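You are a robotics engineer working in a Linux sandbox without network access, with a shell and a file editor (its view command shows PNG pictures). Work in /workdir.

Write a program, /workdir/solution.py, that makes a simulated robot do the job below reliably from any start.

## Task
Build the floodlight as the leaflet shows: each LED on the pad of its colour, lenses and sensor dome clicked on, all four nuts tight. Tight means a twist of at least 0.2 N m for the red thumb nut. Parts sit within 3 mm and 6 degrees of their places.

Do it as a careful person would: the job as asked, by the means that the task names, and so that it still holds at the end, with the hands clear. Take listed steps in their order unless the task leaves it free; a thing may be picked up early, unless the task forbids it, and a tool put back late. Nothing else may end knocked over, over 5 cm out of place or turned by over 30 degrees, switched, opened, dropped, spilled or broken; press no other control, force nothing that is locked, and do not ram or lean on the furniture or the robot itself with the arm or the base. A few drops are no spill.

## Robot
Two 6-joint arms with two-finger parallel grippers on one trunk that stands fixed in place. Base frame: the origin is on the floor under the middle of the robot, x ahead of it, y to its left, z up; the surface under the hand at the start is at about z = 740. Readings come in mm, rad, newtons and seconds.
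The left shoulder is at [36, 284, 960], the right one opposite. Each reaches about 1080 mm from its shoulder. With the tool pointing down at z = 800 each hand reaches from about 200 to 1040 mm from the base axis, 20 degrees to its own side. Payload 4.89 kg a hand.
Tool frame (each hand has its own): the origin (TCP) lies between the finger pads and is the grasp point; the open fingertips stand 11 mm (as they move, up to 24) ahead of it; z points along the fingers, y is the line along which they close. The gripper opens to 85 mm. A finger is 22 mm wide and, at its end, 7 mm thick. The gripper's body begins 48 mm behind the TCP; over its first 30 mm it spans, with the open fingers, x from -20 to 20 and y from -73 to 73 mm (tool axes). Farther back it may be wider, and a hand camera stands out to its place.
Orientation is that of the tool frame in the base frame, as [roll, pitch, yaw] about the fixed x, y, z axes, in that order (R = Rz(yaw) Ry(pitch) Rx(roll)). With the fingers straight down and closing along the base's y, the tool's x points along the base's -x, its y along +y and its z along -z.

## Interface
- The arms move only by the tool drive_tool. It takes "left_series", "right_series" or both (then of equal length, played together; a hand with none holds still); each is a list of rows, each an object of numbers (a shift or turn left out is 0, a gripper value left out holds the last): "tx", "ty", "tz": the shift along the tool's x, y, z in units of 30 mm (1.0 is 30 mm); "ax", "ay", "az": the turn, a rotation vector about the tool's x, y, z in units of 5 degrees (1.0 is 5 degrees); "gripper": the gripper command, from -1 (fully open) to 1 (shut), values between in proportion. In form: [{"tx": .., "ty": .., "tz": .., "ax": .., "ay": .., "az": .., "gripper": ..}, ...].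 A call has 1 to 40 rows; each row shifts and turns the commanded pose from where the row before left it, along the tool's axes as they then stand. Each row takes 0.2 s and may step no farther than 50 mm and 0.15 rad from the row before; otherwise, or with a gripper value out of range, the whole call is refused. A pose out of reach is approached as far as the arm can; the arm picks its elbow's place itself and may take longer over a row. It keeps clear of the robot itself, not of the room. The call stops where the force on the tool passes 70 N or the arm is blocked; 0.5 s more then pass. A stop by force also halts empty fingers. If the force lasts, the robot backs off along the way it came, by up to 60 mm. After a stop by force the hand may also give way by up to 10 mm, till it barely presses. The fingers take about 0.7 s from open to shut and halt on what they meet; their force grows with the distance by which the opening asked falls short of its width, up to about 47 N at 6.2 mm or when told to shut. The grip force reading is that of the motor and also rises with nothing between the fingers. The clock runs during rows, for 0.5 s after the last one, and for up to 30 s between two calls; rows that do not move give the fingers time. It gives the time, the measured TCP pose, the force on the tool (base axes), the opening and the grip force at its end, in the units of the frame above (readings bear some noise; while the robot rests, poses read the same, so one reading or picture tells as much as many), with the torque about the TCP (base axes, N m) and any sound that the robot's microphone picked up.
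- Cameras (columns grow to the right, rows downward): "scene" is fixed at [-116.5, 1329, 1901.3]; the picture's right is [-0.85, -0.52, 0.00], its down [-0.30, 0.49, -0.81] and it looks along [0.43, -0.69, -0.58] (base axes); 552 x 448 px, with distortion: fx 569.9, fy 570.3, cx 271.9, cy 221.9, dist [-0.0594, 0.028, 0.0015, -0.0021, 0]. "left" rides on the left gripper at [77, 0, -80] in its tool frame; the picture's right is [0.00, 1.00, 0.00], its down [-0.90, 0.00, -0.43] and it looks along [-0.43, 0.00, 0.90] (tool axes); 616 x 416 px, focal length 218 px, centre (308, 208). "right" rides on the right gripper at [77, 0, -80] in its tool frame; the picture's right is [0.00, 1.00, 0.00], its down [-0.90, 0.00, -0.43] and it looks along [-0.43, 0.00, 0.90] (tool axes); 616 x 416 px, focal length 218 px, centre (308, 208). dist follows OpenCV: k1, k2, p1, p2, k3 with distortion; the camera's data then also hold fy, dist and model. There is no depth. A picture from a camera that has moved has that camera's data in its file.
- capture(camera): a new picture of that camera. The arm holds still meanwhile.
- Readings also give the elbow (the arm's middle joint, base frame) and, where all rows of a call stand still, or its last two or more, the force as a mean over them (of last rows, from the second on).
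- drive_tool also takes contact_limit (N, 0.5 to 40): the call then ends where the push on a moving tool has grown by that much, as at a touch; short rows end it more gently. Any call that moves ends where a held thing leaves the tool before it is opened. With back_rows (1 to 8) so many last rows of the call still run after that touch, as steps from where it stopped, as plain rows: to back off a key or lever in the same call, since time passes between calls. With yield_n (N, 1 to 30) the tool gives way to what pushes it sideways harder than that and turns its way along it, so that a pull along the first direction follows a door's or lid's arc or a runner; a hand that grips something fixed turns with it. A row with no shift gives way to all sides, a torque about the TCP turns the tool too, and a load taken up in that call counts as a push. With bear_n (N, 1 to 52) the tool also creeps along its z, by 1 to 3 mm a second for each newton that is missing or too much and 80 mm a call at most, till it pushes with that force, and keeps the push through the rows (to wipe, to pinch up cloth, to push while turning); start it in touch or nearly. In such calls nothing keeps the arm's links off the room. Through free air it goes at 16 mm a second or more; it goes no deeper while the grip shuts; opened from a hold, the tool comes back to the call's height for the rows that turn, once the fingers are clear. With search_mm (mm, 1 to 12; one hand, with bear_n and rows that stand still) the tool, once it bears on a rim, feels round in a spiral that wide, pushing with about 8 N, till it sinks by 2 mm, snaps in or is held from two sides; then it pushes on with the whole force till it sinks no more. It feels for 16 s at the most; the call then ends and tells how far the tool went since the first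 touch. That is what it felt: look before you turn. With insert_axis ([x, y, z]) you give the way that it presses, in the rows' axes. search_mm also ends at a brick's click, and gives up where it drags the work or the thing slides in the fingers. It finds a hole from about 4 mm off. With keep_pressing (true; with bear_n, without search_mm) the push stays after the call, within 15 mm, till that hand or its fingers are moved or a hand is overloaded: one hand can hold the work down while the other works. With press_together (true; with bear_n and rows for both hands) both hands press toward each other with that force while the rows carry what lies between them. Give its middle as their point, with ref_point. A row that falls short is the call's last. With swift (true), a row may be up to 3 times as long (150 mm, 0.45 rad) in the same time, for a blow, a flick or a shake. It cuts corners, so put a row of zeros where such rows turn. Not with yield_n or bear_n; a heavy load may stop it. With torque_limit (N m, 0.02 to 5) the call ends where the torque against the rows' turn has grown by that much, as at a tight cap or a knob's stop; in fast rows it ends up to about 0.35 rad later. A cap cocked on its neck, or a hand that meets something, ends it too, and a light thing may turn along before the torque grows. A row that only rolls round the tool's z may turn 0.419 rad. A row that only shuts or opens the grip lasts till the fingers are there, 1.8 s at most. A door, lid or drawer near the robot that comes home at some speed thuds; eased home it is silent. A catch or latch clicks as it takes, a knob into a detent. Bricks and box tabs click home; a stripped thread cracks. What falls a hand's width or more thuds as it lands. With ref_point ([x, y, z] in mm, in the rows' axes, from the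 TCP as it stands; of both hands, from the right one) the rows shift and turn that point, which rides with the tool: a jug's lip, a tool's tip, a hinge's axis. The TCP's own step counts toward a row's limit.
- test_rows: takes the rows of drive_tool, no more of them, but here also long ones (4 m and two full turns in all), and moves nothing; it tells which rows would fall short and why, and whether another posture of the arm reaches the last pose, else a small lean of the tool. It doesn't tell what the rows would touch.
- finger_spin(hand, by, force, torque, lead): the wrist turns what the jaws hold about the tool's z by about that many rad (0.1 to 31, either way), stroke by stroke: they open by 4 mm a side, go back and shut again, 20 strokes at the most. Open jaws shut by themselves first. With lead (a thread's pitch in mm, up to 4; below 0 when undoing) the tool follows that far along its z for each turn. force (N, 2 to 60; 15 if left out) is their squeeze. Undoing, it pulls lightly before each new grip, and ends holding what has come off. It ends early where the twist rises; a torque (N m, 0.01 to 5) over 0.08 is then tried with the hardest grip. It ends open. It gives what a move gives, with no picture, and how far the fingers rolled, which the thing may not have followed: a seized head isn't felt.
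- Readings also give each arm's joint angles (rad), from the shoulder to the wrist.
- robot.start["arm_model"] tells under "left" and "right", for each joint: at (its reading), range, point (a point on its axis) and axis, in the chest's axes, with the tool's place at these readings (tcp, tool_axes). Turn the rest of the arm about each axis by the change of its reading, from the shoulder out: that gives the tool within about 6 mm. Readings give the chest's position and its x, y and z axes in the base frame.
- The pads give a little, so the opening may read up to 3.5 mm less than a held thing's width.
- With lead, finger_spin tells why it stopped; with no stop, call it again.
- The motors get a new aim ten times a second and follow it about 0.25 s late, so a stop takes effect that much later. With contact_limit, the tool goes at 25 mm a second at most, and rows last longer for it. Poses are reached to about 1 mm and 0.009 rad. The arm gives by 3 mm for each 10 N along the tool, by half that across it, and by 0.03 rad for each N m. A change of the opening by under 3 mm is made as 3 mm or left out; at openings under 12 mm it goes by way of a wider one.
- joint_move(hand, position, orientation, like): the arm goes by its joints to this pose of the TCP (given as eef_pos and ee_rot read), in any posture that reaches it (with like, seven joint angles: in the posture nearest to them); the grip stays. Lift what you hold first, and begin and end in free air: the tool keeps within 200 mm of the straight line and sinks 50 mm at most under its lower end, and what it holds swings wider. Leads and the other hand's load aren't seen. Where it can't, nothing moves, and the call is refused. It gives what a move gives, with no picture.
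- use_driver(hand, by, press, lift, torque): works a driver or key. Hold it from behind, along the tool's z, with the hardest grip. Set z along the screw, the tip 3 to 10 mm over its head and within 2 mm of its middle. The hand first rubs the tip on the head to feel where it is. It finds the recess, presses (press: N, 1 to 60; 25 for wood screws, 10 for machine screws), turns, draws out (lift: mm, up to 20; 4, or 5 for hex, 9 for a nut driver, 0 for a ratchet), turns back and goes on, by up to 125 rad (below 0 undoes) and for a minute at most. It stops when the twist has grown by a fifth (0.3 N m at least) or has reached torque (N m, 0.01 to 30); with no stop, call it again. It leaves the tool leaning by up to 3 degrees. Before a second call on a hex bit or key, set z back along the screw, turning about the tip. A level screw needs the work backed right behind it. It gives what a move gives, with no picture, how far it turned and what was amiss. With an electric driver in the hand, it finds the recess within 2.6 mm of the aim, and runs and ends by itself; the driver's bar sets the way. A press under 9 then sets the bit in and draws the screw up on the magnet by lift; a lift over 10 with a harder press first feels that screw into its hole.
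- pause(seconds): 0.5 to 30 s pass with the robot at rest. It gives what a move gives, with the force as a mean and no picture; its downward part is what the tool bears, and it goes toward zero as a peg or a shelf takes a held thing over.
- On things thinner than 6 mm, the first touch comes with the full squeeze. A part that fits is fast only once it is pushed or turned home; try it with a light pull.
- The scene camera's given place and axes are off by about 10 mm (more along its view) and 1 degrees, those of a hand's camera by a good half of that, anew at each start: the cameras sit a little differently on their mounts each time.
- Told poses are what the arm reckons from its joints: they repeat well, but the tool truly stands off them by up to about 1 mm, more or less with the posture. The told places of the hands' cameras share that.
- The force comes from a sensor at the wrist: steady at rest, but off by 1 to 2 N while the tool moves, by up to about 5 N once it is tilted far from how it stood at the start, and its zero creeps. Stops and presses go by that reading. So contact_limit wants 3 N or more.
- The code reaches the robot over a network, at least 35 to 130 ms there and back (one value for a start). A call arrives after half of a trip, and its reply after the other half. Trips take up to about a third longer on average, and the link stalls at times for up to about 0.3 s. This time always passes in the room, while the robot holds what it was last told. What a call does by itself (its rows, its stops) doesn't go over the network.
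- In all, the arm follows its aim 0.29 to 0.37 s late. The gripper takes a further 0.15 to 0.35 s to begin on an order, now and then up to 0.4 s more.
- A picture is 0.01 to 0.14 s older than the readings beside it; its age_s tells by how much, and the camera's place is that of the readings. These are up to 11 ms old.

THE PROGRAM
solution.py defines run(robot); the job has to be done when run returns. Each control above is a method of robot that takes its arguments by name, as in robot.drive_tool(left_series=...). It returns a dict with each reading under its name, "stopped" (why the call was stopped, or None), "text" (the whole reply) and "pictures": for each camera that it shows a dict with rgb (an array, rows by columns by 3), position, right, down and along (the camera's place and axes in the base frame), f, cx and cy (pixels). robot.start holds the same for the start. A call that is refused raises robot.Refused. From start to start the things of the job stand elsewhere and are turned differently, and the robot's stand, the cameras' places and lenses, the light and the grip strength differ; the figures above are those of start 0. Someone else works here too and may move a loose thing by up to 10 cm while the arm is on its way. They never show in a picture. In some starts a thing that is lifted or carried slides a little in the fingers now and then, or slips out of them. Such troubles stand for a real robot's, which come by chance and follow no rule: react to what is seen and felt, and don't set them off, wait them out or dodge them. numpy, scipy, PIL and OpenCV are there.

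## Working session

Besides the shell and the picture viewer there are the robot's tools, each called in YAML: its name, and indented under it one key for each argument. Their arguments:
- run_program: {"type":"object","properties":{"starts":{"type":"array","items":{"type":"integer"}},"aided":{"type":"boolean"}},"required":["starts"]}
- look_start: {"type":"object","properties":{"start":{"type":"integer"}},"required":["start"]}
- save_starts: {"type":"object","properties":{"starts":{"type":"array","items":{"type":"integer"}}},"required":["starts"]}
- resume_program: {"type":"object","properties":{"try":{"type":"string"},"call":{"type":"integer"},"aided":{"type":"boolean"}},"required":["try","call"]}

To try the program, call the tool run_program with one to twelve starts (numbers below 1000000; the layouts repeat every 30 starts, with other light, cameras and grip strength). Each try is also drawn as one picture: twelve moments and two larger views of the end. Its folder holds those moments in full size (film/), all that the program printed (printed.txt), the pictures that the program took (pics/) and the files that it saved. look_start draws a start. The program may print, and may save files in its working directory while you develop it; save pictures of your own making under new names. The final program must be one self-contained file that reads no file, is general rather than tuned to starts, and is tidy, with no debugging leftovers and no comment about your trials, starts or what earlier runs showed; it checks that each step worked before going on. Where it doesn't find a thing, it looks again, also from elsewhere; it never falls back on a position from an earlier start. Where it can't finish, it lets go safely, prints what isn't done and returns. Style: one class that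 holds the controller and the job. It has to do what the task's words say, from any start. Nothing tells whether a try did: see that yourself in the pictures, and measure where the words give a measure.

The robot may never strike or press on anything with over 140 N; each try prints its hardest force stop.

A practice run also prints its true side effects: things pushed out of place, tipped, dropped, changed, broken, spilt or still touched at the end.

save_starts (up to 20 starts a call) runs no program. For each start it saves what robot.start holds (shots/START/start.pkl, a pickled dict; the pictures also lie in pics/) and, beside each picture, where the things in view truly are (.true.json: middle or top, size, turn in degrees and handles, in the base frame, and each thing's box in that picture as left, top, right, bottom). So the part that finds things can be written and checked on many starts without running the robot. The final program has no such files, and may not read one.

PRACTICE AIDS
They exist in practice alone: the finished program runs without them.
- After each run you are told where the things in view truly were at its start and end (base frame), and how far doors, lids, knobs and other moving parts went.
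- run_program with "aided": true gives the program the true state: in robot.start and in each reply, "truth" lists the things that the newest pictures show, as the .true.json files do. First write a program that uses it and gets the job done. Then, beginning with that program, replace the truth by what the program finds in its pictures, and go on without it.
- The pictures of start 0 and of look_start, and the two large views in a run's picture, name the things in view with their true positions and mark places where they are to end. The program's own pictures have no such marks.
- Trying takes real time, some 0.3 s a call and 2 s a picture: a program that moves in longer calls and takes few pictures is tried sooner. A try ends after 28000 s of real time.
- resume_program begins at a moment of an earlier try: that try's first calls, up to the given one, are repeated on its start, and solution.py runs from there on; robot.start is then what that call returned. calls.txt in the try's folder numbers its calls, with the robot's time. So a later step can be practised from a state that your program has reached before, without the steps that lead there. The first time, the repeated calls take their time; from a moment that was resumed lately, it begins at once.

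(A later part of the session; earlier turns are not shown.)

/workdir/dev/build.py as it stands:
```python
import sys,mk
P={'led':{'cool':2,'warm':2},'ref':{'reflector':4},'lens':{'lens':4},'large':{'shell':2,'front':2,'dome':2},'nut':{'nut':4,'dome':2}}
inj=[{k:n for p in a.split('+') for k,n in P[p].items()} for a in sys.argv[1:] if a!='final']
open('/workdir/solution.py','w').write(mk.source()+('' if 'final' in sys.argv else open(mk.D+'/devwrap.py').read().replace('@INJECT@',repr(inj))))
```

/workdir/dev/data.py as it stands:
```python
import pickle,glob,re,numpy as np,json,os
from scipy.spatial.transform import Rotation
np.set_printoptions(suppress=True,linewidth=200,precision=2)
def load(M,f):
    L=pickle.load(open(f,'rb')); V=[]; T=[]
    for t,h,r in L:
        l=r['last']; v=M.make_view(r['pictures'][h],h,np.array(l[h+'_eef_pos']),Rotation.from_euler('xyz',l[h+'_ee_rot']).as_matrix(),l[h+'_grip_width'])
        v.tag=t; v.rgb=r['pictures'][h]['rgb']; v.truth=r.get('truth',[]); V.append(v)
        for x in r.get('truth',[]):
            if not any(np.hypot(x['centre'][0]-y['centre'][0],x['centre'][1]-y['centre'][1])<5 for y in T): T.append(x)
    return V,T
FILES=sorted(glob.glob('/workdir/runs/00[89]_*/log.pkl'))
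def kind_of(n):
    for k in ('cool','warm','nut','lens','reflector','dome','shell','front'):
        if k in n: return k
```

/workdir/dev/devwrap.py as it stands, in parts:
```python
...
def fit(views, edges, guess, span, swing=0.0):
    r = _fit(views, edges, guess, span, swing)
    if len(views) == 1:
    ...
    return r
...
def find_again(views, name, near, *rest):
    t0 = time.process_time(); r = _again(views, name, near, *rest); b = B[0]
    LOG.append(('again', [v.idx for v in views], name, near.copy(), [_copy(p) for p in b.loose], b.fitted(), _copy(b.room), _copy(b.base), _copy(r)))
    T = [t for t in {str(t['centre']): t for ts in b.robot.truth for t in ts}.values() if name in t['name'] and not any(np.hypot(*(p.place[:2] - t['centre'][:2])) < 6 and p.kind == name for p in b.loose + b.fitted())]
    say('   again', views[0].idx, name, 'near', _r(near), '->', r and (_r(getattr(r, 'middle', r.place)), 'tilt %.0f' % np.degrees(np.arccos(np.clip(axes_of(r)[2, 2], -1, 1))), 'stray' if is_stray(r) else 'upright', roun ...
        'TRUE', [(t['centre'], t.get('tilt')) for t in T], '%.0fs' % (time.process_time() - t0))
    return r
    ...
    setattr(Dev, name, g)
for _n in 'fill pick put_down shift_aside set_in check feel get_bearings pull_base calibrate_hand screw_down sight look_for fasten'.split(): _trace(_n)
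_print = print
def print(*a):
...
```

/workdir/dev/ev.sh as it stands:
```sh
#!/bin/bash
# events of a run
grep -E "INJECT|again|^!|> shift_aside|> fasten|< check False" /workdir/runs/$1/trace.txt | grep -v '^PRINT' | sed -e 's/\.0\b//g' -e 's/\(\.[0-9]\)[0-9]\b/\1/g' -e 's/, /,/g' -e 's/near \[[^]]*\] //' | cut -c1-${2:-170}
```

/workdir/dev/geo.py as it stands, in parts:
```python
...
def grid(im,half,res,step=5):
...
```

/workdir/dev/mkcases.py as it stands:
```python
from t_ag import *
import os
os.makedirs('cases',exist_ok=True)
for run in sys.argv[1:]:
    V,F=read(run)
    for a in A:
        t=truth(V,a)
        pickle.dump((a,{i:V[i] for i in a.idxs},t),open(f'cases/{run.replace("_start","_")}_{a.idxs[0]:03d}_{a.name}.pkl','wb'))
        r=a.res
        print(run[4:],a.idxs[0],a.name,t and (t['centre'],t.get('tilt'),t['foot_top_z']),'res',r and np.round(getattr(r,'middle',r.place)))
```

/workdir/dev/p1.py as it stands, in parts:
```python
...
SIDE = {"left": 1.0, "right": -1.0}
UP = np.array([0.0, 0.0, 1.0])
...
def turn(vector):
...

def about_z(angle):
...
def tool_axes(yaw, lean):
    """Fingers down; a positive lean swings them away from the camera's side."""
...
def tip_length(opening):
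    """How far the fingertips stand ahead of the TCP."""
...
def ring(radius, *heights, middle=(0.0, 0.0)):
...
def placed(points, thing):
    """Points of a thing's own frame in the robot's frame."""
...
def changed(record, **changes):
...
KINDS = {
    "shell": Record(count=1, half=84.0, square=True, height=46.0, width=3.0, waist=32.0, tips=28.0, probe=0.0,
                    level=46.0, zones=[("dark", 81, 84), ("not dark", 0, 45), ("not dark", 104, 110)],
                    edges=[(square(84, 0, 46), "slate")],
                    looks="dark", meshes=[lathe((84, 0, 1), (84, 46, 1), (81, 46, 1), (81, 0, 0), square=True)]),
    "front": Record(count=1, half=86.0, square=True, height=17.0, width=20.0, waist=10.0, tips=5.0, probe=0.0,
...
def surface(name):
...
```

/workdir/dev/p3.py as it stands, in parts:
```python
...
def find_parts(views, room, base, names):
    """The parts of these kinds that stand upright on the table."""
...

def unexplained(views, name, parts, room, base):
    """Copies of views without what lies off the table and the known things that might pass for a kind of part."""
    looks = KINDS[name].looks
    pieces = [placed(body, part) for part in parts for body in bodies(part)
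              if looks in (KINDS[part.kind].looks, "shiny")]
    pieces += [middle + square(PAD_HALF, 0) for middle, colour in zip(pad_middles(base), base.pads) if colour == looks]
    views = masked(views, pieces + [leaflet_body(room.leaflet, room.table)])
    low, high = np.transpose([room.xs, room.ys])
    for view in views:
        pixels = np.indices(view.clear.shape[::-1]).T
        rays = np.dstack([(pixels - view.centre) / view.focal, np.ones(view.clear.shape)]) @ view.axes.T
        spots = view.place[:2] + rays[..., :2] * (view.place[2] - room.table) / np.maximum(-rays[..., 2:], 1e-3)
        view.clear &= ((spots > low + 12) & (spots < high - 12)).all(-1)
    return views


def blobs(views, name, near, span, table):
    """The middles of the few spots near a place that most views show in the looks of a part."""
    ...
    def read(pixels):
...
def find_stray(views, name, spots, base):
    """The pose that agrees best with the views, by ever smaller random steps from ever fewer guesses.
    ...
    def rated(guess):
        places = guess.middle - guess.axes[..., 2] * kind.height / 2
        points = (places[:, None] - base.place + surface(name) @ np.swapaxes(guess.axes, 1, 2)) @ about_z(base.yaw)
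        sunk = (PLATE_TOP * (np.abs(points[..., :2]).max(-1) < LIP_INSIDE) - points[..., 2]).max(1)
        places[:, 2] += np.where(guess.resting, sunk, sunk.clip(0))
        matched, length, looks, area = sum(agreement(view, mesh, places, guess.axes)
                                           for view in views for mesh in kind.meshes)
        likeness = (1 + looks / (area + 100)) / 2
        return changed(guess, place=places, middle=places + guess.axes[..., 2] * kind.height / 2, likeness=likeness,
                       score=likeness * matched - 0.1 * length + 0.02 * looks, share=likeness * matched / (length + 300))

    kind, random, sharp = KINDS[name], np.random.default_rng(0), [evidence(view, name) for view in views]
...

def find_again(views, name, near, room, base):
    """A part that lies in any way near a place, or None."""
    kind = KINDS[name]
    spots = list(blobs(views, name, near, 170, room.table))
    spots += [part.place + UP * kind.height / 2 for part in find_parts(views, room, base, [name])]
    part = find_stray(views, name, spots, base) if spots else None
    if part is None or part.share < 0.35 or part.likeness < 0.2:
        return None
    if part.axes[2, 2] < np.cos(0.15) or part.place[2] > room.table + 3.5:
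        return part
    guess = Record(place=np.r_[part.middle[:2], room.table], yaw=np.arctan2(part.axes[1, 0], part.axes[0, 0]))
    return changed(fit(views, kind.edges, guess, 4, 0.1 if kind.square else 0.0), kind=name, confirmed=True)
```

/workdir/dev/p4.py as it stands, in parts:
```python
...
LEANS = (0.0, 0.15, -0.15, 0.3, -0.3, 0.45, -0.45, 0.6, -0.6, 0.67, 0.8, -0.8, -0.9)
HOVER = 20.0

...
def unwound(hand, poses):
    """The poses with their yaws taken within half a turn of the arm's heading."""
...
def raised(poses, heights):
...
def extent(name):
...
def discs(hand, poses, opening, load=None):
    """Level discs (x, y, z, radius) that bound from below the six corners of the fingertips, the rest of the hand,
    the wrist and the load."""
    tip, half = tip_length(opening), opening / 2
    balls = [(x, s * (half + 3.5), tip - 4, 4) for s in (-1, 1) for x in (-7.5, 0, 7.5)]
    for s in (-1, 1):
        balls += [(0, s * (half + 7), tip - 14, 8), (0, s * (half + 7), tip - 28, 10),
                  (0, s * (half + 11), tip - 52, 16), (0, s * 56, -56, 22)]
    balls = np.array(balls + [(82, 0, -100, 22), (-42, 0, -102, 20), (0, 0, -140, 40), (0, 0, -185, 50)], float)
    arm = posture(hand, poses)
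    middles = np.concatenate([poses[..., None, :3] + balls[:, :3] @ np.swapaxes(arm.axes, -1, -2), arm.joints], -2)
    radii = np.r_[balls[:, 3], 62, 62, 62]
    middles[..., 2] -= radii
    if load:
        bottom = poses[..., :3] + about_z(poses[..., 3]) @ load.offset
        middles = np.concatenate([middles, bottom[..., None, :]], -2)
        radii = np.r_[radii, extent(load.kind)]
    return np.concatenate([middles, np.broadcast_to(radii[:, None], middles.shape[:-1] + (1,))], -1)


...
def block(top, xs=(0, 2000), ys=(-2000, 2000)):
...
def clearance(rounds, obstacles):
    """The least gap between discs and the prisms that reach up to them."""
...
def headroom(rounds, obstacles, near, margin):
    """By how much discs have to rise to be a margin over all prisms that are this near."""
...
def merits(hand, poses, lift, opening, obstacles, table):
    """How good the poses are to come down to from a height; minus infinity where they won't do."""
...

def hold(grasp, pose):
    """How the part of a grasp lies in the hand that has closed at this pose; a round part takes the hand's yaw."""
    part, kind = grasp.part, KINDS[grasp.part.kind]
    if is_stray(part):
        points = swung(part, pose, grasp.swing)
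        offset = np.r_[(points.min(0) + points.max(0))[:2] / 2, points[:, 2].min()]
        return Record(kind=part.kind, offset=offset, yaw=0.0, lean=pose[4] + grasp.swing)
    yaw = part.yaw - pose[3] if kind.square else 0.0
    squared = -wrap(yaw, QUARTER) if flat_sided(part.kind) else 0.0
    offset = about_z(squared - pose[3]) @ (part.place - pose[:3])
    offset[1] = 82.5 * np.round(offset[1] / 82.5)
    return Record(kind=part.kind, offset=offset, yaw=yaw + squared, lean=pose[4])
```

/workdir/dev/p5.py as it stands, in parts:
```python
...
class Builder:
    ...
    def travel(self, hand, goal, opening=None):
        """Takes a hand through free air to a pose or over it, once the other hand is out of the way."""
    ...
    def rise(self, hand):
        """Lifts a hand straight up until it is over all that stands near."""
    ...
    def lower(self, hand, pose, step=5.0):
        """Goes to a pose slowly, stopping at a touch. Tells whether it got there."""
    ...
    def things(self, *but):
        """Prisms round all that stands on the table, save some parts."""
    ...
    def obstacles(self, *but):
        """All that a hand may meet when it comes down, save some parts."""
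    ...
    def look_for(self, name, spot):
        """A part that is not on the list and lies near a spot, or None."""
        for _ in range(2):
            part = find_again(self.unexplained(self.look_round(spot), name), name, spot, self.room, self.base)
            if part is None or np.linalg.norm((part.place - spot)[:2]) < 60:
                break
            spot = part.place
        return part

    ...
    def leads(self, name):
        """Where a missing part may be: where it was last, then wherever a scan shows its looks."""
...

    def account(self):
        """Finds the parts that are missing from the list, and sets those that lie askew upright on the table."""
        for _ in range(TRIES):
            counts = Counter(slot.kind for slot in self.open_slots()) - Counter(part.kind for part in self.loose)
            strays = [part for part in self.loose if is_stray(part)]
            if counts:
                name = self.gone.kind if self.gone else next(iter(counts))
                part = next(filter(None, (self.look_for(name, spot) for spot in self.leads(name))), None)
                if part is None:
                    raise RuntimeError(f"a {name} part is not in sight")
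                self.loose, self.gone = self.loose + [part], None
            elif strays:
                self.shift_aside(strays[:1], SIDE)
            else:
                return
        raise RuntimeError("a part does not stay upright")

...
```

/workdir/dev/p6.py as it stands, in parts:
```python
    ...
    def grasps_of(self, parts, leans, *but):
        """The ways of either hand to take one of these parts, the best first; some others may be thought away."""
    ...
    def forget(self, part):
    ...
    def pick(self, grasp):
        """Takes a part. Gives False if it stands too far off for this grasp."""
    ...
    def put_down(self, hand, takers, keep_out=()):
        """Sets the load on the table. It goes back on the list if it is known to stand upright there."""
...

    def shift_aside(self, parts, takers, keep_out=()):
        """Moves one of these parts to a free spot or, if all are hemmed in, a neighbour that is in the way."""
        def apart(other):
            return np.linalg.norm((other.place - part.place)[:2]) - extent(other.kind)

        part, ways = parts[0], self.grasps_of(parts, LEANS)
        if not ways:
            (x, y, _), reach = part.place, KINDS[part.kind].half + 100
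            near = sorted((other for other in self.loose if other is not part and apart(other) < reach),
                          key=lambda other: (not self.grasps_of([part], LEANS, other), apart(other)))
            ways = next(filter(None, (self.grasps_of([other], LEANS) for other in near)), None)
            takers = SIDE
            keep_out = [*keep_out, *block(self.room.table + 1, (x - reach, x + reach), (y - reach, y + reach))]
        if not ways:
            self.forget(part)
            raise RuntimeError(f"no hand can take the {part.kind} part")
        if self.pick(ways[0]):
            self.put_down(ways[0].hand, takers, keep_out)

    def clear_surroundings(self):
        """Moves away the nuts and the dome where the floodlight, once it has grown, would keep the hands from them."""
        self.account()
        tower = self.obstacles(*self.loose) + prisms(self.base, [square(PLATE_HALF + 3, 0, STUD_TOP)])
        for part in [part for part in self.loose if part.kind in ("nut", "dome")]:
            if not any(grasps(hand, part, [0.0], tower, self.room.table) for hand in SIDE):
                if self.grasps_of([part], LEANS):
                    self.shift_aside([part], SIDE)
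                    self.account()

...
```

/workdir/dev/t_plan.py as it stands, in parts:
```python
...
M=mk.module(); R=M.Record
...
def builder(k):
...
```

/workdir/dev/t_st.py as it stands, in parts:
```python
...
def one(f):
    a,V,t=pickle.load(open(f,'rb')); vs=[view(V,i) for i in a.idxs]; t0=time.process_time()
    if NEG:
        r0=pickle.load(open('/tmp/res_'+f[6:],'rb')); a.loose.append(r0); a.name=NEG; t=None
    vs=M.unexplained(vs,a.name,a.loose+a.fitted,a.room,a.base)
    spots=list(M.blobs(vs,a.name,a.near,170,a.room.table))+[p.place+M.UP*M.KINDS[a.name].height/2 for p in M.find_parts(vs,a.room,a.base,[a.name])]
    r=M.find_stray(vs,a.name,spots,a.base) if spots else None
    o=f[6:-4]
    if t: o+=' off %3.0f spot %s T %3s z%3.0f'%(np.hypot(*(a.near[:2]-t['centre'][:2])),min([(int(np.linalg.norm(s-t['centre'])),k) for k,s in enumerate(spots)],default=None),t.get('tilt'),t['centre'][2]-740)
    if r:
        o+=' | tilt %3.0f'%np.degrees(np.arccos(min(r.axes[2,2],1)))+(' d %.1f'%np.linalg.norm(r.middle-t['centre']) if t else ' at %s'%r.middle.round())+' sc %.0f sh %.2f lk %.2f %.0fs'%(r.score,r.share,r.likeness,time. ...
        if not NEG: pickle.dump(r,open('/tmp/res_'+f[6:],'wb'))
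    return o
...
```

```bash
cd /workdir/dev && python - <<'E'
s=open('p3.py').read()
s=s.replace('''        likeness = (1 + looks / (area + 100)) / 2
        return changed(guess, place=places, middle=places + guess.axes[..., 2] * kind.height / 2, likeness=likeness,
                       score=likeness * matched - 0.1 * length + 0.02 * looks, share=likeness * matched / (length + 300))
''','''        score = (matched * (1 + looks / (area + 100)) / 2 - 0.1 * length + 0.02 * looks) / kind.half
        return changed(guess, place=places, middle=places + guess.axes[..., 2] * kind.height / 2, score=score)
''')
i=s.index('def find_again')
s=s[:i]+'''def find_again(views, name, near, room, base):
    """What looks most like a part near a place, lying in any way; a stray unless it is upright on the table."""
    kind = KINDS[name]
    spots = list(blobs(views, name, near, 170, room.table)) or [near]
    spots += [part.place + UP * kind.height / 2 for part in find_parts(views, room, base, [name])]
    part = find_stray(views, name, spots, base)
    if part.axes[2, 2] < np.cos(0.15) or part.place[2] > room.table + 3.5:
        return part
    guess = Record(place=np.r_[part.middle[:2], room.table], yaw=np.arctan2(part.axes[1, 0], part.axes[0, 0]))
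    upright = fit(views, kind.edges, guess, 4, 0.1 if kind.square else 0.0)
    return changed(upright, kind=name, score=part.score, confirmed=True)
'''
s=s.replace('''def unexplained(''','''SURE_SCORE, LEAST_SCORE = 18.0, 8.0


def unexplained(''')
open('p3.py','w').write(s)

s=open('p5.py').read()
s=s.replace('''        """A part that is not on the list and lies near a spot, or None."""''','''        """The best match near a spot for a part that is not on the list."""''')
s=s.replace("            if part is None or np.linalg.norm((part.place - spot)[:2]) < 60:","            if part.score < LEAST_SCORE or np.linalg.norm((part.place - spot)[:2]) < 60:")
s=s.replace('''    def account(self):''','''    def track_down(self, name):
        """A missing part: the first sure match, or else the best of all."""
        matches = []
        for spot in self.leads(name):
            matches.append(self.look_for(name, spot))
            if matches[-1].score > SURE_SCORE:
                break
        if not any(match.score > LEAST_SCORE for match in matches):
            raise RuntimeError(f"a {name} part is not in sight")
        return max(matches, key=lambda match: match.score)

    def account(self):''')
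s=s.replace('''                name = self.gone.kind if self.gone else next(iter(counts))
                part = next(filter(None, (self.look_for(name, spot) for spot in self.leads(name))), None)
                if part is None:
                    raise RuntimeError(f"a {name} part is not in sight")
                self.loose, self.gone = self.loose + [part], None
''','''                self.loose.append(self.track_down(self.gone.kind if self.gone else next(iter(counts))))
                self.gone = None
''')
open('p5.py','w').write(s)

s=open('p4.py').read()
s=s.replace('''                  (0, s * (half + 11), tip - 52, 16), (0, s * 56, -56, 22)]
    balls = np.array(balls + [(82, 0, -100, 22), (-42, 0, -102, 20), (0, 0, -140, 40), (0, 0, -185, 50)], float)
''','''                  (0, s * (half + 11), tip - 52, 16), (0, s * 56, -56, 22), (0, s * 18, -66, 25), (0, s * 25, -100, 36)]
    balls = np.array(balls + [(82, 0, -100, 22), (-42, 0, -102, 20), (0, 0, -140, 40), (0, 0, -185, 50)], float)
''')
s=s.replace('''def hold(grasp, pose):''','''def shove(hand, part, obstacles, table):
    """The best way in which a hand's shut fingertips can push a part to where it has more room."""
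    points = placed(surface(part.kind), part)
    middle, (bottom, top) = points.mean(0), np.sort(points[:, 2])[[0, -1]]
    ways = ring(1, 0)[::2]
    room = [clearance(np.c_[points, np.zeros(len(points))] + np.c_[ways * length, np.zeros(len(ways))][:, None]
                      + [0, 0, 6, 0], obstacles).clip(max=30) for length in np.linspace(0, SHOVE, 6)]
    gains = np.where(np.min(room, axis=0) > room[0] - 4, room[-1] - room[0], -np.inf)
    way, yaw, lean = (grid.ravel() for grid in np.meshgrid(range(len(ways)), np.radians(range(0, 360, 30)), LEANS))
    behind = ((middle - points) @ ways.T).max(0)[way, None] + 16
    tips = np.r_[middle[:2], (bottom + top) / 2] - behind * ways[way]
    poses = unwound(hand, np.c_[tips - tip_length(0) * tool_axes(yaw, lean)[..., 2], yaw, lean])
    poses = raised(poses, headroom(discs(hand, poses, 0)[:, :6], block(table), 1.5, 2))
    line = poses + np.linspace(0, SHOVE, 4)[:, None, None] * np.c_[ways, np.zeros((len(ways), 2))][way]
    merit = merits(hand, line, 40, 0, obstacles, table).min(0) + gains[way]
    return Record(hand=hand, line=line[:, merit.argmax()], merit=merit.max())


def hold(grasp, pose):''')
s=s.replace("HOVER = 20.0","HOVER, SHOVE = 20.0, 60.0")
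open('p4.py','w').write(s)

s=open('p6.py').read()
i=s.index("    def shift_aside"); j=s.index("    def clear_surroundings")
s=s[:i]+'''    def push_aside(self, part):
        """Pushes a part to where it has more room. Tells whether there was a way to."""
        push = max((shove(hand, part, self.obstacles(part), self.room.table) for hand in SIDE), key=lambda p: p.merit)
        if np.isinf(push.merit):
            return False
        self.travel(push.hand, push.line[0], 0)
        self.forget(part)
        if self.lower(push.hand, push.line[0]):
            self.lower(push.hand, push.line[-1])
        self.rise(push.hand)
        return True

    def shift_aside(self, parts, takers, keep_out=()):
        """Moves one of these parts to a free spot. If all are hemmed in, it moves the neighbour that is in the way,
        or else pushes the part, or else moves the nearest neighbour."""
        part, ways = parts[0], self.grasps_of(parts, LEANS)
        if not ways:
            (x, y, _), reach = part.place, KINDS[part.kind].half + 100
            apart = [np.linalg.norm((other.place - part.place)[:2]) - extent(other.kind) for other in self.loose]
            near = [self.loose[k] for k in np.argsort(apart) if apart[k] < reach and self.loose[k] is not part]
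            ways = self.grasps_of([other for other in near if self.grasps_of([part], LEANS, other)], LEANS)
            if not ways and not self.grasps_of([part], LEANS, *near) and self.push_aside(part):
                return
            ways = ways or next(filter(None, (self.grasps_of([other], LEANS) for other in near)), None)
            takers = SIDE
            keep_out = [*keep_out, *block(self.room.table + 1, (x - reach, x + reach), (y - reach, y + reach))]
        if not ways:
            self.forget(part)
            raise RuntimeError(f"no hand can take the {part.kind} part")
        if self.pick(ways[0]):
            self.put_down(ways[0].hand, takers, keep_out)

'''+s[j:]
open('p6.py','w').write(s)
s=open('devwrap.py').read()
s=s.replace("round(float(getattr(r, 'share', r.score)), 2))","round(float(r.score)))").replace("look_for fasten'","look_for fasten push_aside'")
open('devwrap.py','w').write(s)
s=open('t_st.py').read()
s=s.replace("sc %.0f sh %.2f lk %.2f %.0fs'%(r.score,r.share,r.likeness,","sc %.0f %.0fs'%(r.score,")
open('t_st.py','w').write(s)
E
sed -i 's/> shift_aside|/> shift_aside|> push_aside|/' ev.sh; cat t_plan.py | head -30; cat t_plan2.py
```

```text
import pickle,time,numpy as np,mk,collections,sys
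from data import kind_of
M=mk.module(); R=M.Record
LAY=pickle.load(open('LAY.pkl','rb'))
BASES={3:(820,15),4:(700,15),5:(810,-35),6:(800,-85),8:(750,-85),12:(650,15),15:(650,15),17:(800,-35),22:(800,15),25:(800,-35),29:(800,15),0:(700,15),23:(810,-35)}
def builder(k):
    b=M.Builder.__new__(M.Builder); T=LAY[k]
    c=BASES[k]; b.base=R(place=np.array([c[0],c[1],740.]),yaw=0.0,pads=['cool','warm','cool','warm'])
    b.room=R(table=740.,xs=(c[0]-400,c[0]+400),ys=(c[1]-605,c[1]+605),leaflet=R(x=c[0]+205,ys=(c[1]-210,c[1]+210)))
    b.slots=M.leaflet_slots(b.base.pads); b.load=b.gone=b.busy=None
    b.loose=[R(kind=kind_of(t['name']),place=np.array([*t['centre'][:2],740.]),yaw=np.radians(t['yaw']),confirmed=False) for t in T if kind_of(t['name'])]
    return b
if __name__=='__main__':
  for k in map(int,sys.argv[1:]):
    b=builder(k); out=[]; t0=time.time()
    for slot in b.slots:
        seat=b.seat(slot); parts=[p for p in b.loose if p.kind==slot.kind]; takers=b.takers(seat)
        if not parts: continue
        g=next((g for g in b.grasps_of(parts,[0.0]) if (g.hand in takers or slot.kind=='shell') and b.entry(g.hand,seat,M.hold(g,g.pose)) is not None),None)
        if g is None:
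            t1=time.time(); w=b.grasps_of(parts,M.LEANS); out.append('%s:SHIFT %s %.1fs'%(slot.kind[:3],w and '%.2f/%.0f'%(w[0].pose[4],w[0].merit),time.time()-t1)); part=w[0].part if w else parts[0]; b.forget(part)
        else:
            b.forget(g.part); b.load=M.hold(g,g.pose); pose=b.entry(g.hand,seat,b.load)
            P=M.route(g.hand,g.pose,M.raised(pose,M.SEATS[slot.kind].entry),M.KINDS[slot.kind].width,b.load,b.hurdles(),b.room)
            h=P[:,2]+b.load.offset[2]-740
            out.append('%s:m%.0f n%d h%.0f/%.0f e%.0f'%(slot.kind[:3],g.merit,len(P),np.median(h),h.max(),P[-1,2]-pose[2]))
        b.load=b.gone=None; slot.done=True
    print(k,b.base.place[:2],'%.0fs'%(time.time()-t0),' '.join(out))
from t_plan import *
b=builder(0); rng=np.random.default_rng(1)
for name,tilt in [('nut',180),('nut',90),('reflector',61.6),('reflector',180),('lens',180),('lens',90),('cool',180),('cool',90),('cool',20),('dome',90),('dome',180),('shell',15),('front',15)]:
    b=builder(0); b.loose=[p for p in b.loose if np.hypot(*(p.place[:2]-(520,150)))>(100 if name not in M.LARGE else 190)+M.extent(p.kind)]
    part=M.posed(name,np.array([520,150,760.]),M.about_z(rng.uniform(0,6))@M.turn([0,np.radians(tilt),0]),740.); b.loose.append(part)
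    t0=time.time(); w=b.grasps_of([part],M.LEANS); g=w[0]; t1=time.time()-t0
    b.forget(part); b.gone=None; b.load=M.changed(M.hold(g,g.pose),part=part); b.pose=lambda h:g.pose
    p=b.free_pose(g.hand,M.SIDE,[])
    ax=M.tool_axes(*g.pose[3:]); loc=(M.placed(M.UP*M.KINDS[name].waist,part)-g.pose[:3])@ax; tl=M.tip_length(M.KINDS[name].width)
    lc=lambda q:q[2]-tl*np.cos(q[4])-11*abs(np.sin(q[4]))-740
    print(name,tilt,g.hand,g.pose.round(2),'swing %.2f merit %.1f edge %.1f depth %.1f'%(g.swing,g.merit,loc[0],tl-loc[2]),'corner %.1f %.1f'%(lc(g.pose),lc(p)),p.round(1),'%.1fs %.1fs'%(t1,time.time()-t0-t1))
```

```bash
cd /workdir/dev && cat > t_plan3.py <<'E'
from t_plan import *
rng=np.random.default_rng(1)
def posed(name,xy,axes,z):
    h=M.KINDS[name].height/2; place=np.r_[xy,0]-axes[:,2]*h; place[2]=z-(M.surface(name)@axes[2]).min()
    return R(kind=name,place=place,axes=axes,middle=place+axes[:,2]*h)
for name,tilt in [('nut',0),('nut',180),('nut',90),('reflector',61.6),('reflector',180),('lens',180),('lens',90),('cool',0),('cool',180),('cool',90),('dome',90),('dome',180)]:
  out=[]
  for where in ('beside','on'):
    res=[]
    for n in range(12):
        b=builder(0); b.loose=[]; step=[s.step for s in b.slots if s.kind==name][0]
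        for s in b.slots: s.done=s.step<step or s.step==step and name!='dome' and rng.random()<0.4
        ax=M.about_z(rng.uniform(0,6.3))@M.turn([0,np.radians(tilt),0])
        if where=='beside':
            A=M.about_z(M.QUARTER*rng.choice([1,2,3]))[:2,:2]; y=rng.uniform(-80,80)
            for d in range(88,140):
                part=posed(name,b.base.place[:2]+A@[d,y],ax,740); P=M.placed(M.surface(name),part)
                if M.clearance(np.c_[P,np.zeros(len(P))],b.things())>0: break
        else:
            part=posed(name,b.base.place[:2]+rng.uniform(-62,62,2),ax,740); P=M.placed(M.surface(name),part)
            up=M.headroom(np.c_[P,np.zeros(len(P))],b.things(),0,0); part.place[2]+=up; part.middle[2]+=up
        b.loose=[part]; w=b.grasps_of([part],M.LEANS)
        if w: res.append('G' if w[0].swing or not tilt else 'g')
        else:
            t0=time.time(); p=max((M.shove(h,part,b.obstacles(part),740.) for h in M.SIDE),key=lambda p:p.merit); res.append('p%.0f'%p.merit if np.isfinite(p.merit) else '-')
    out.append(' '.join(res))
  print(name,tilt,' | '.join(out),flush=True)
print(time.time()-t0)
E
time python t_plan3.py
```

```text
nut 0 G G G G G G G G G G G G | G G G G G G G G G G G G
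nut 180 g g G g g g g G G G g g | G G G G G G G G G G G GTraceback (most recent call last):
  File "/workdir/dev/t_plan3.py", line 25, in <module>
    t0=time.time(); p=max((M.shove(h,part,b.obstacles(part),740.) for h in M.SIDE),key=lambda p:p.merit); res.append('p%.0f'%p.merit if np.isfinite(p.merit) else '-')
                      ~~~^^^^^^^^^^^^^^^^^^^^^^^^^^^^^^^^^^^^^^^^^^^^^^^^^^^^^^^^^^^^^^^^^^^^^^^^^^^^^^^
  File "/workdir/dev/t_plan3.py", line 25, in <genexpr>
    t0=time.time(); p=max((M.shove(h,part,b.obstacles(part),740.) for h in M.SIDE),key=lambda p:p.merit); res.append('p%.0f'%p.merit if np.isfinite(p.merit) else '-')
                           ~~~~~~~^^^^^^^^^^^^^^^^^^^^^^^^^^^^^^^
  File "solution.py", line 1000, in shove
    def pose(self, hand):
            ^^^^^^^^^^^^^
  File "solution.py", line 915, in merits
    depth = np.where((lean != 0) | is_stray(part), 3.0, kind.waist - kind.tips)
                  ^^^^^^^^^^^^^^^^^^^^
  File "solution.py", line 739, in posture
    balls = np.array(balls + [(82, 0, -100, 22), (-42, 0, -102, 20), (0, 0, -140, 40), (0, 0, -185, 50)], float)
           ^^^^^^^^^^^^^^^^^^^^^^^^^^^^^^^^^^^^^^^
  File "solution.py", line 48, in tool_axes
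    return about_z(yaw) @ turn(np.multiply.outer(lean, [0.0, -1.0, 0.0])) @ np.diag([-1.0, 1.0, -1.0])
           ~~~~~~~^^^^^
  File "solution.py", line 35, in about_z
    return turn(np.multiply.outer(angle, UP))
  File "solution.py", line 31, in turn
    return Rotation.from_rotvec(vector).as_matrix()
           ~~~~~~~~~~~~~~~~~~~~^^^^^^^^
  File "scipy/spatial/transform/_rotation.pyx", line 1280, in scipy.spatial.transform._rotation.Rotation.from_rotvec
ValueError: Expected `rot_vec` to have shape (3,) or (N, 3), got (4, 3744, 3)

real	0m54.338s
user	0m40.514s
sys	0m13.974s
```

```bash
cd /workdir/dev && sed -i 's/    merit = merits(hand, line, 40, 0, obstacles, table).min(0) + gains\[way\]/    merit = np.min([merits(hand, stage, 40, 0, obstacles, table) for stage in line], axis=0) + gains[way]/' p4.py && sed -i "s/for name,tilt in \[('nut',0),('nut',180),\(.*\)\]:/for name,tilt in [\1][int(sys.argv[1])::2]:/" t_plan3.py && export OMP_NUM_THREADS=1 OPENBLAS_NUM_THREADS=1; python t_plan3.py 0 & python /workdir/dev/t_plan3.py 1; wait
```

```text
reflector 61.6 g G G p22 p21 p22 p19 G G G p17 G | G G G G G G G G G G G G
nut 90 g G p9 p7 p6 p6 p-1 G p19 G p-2 g | G G G G G G G G G G G G
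lens 180 g g G G g g g G G G G g | G G G G G G G G G G G G
cool 0 G G G G G G G G G G G G | G G G G G G G G G G G G
reflector 180 g g G G g g g G G G G g | G G G G G G G G G G G G
cool 90 p29 p12 g p9 p11 p20 p-3 p36 g p31 p16 p24 | G G G G G G G G g G G G
lens 90 p27 g G G p32 g p28 G G G p25 g | G G - G G G G G G G G G
cool 180 G g g g G G g G g G G g | G G G G g G G G g G G g
dome 90 G g G p23 p11 g p12 g g p26 p7 G | g G G G G G G g G G G G
4.713412046432495
dome 180 G g G G G g g g g G G G | G G G G G G G G G G G G
28.909136533737183
```

```bash
cd /workdir/dev
python build.py led+ref lens large nut lens+nut ref+large && python -c "
import sys; sys.path.insert(0,'/workdir'); import solution"
```

```text
(no output)
```

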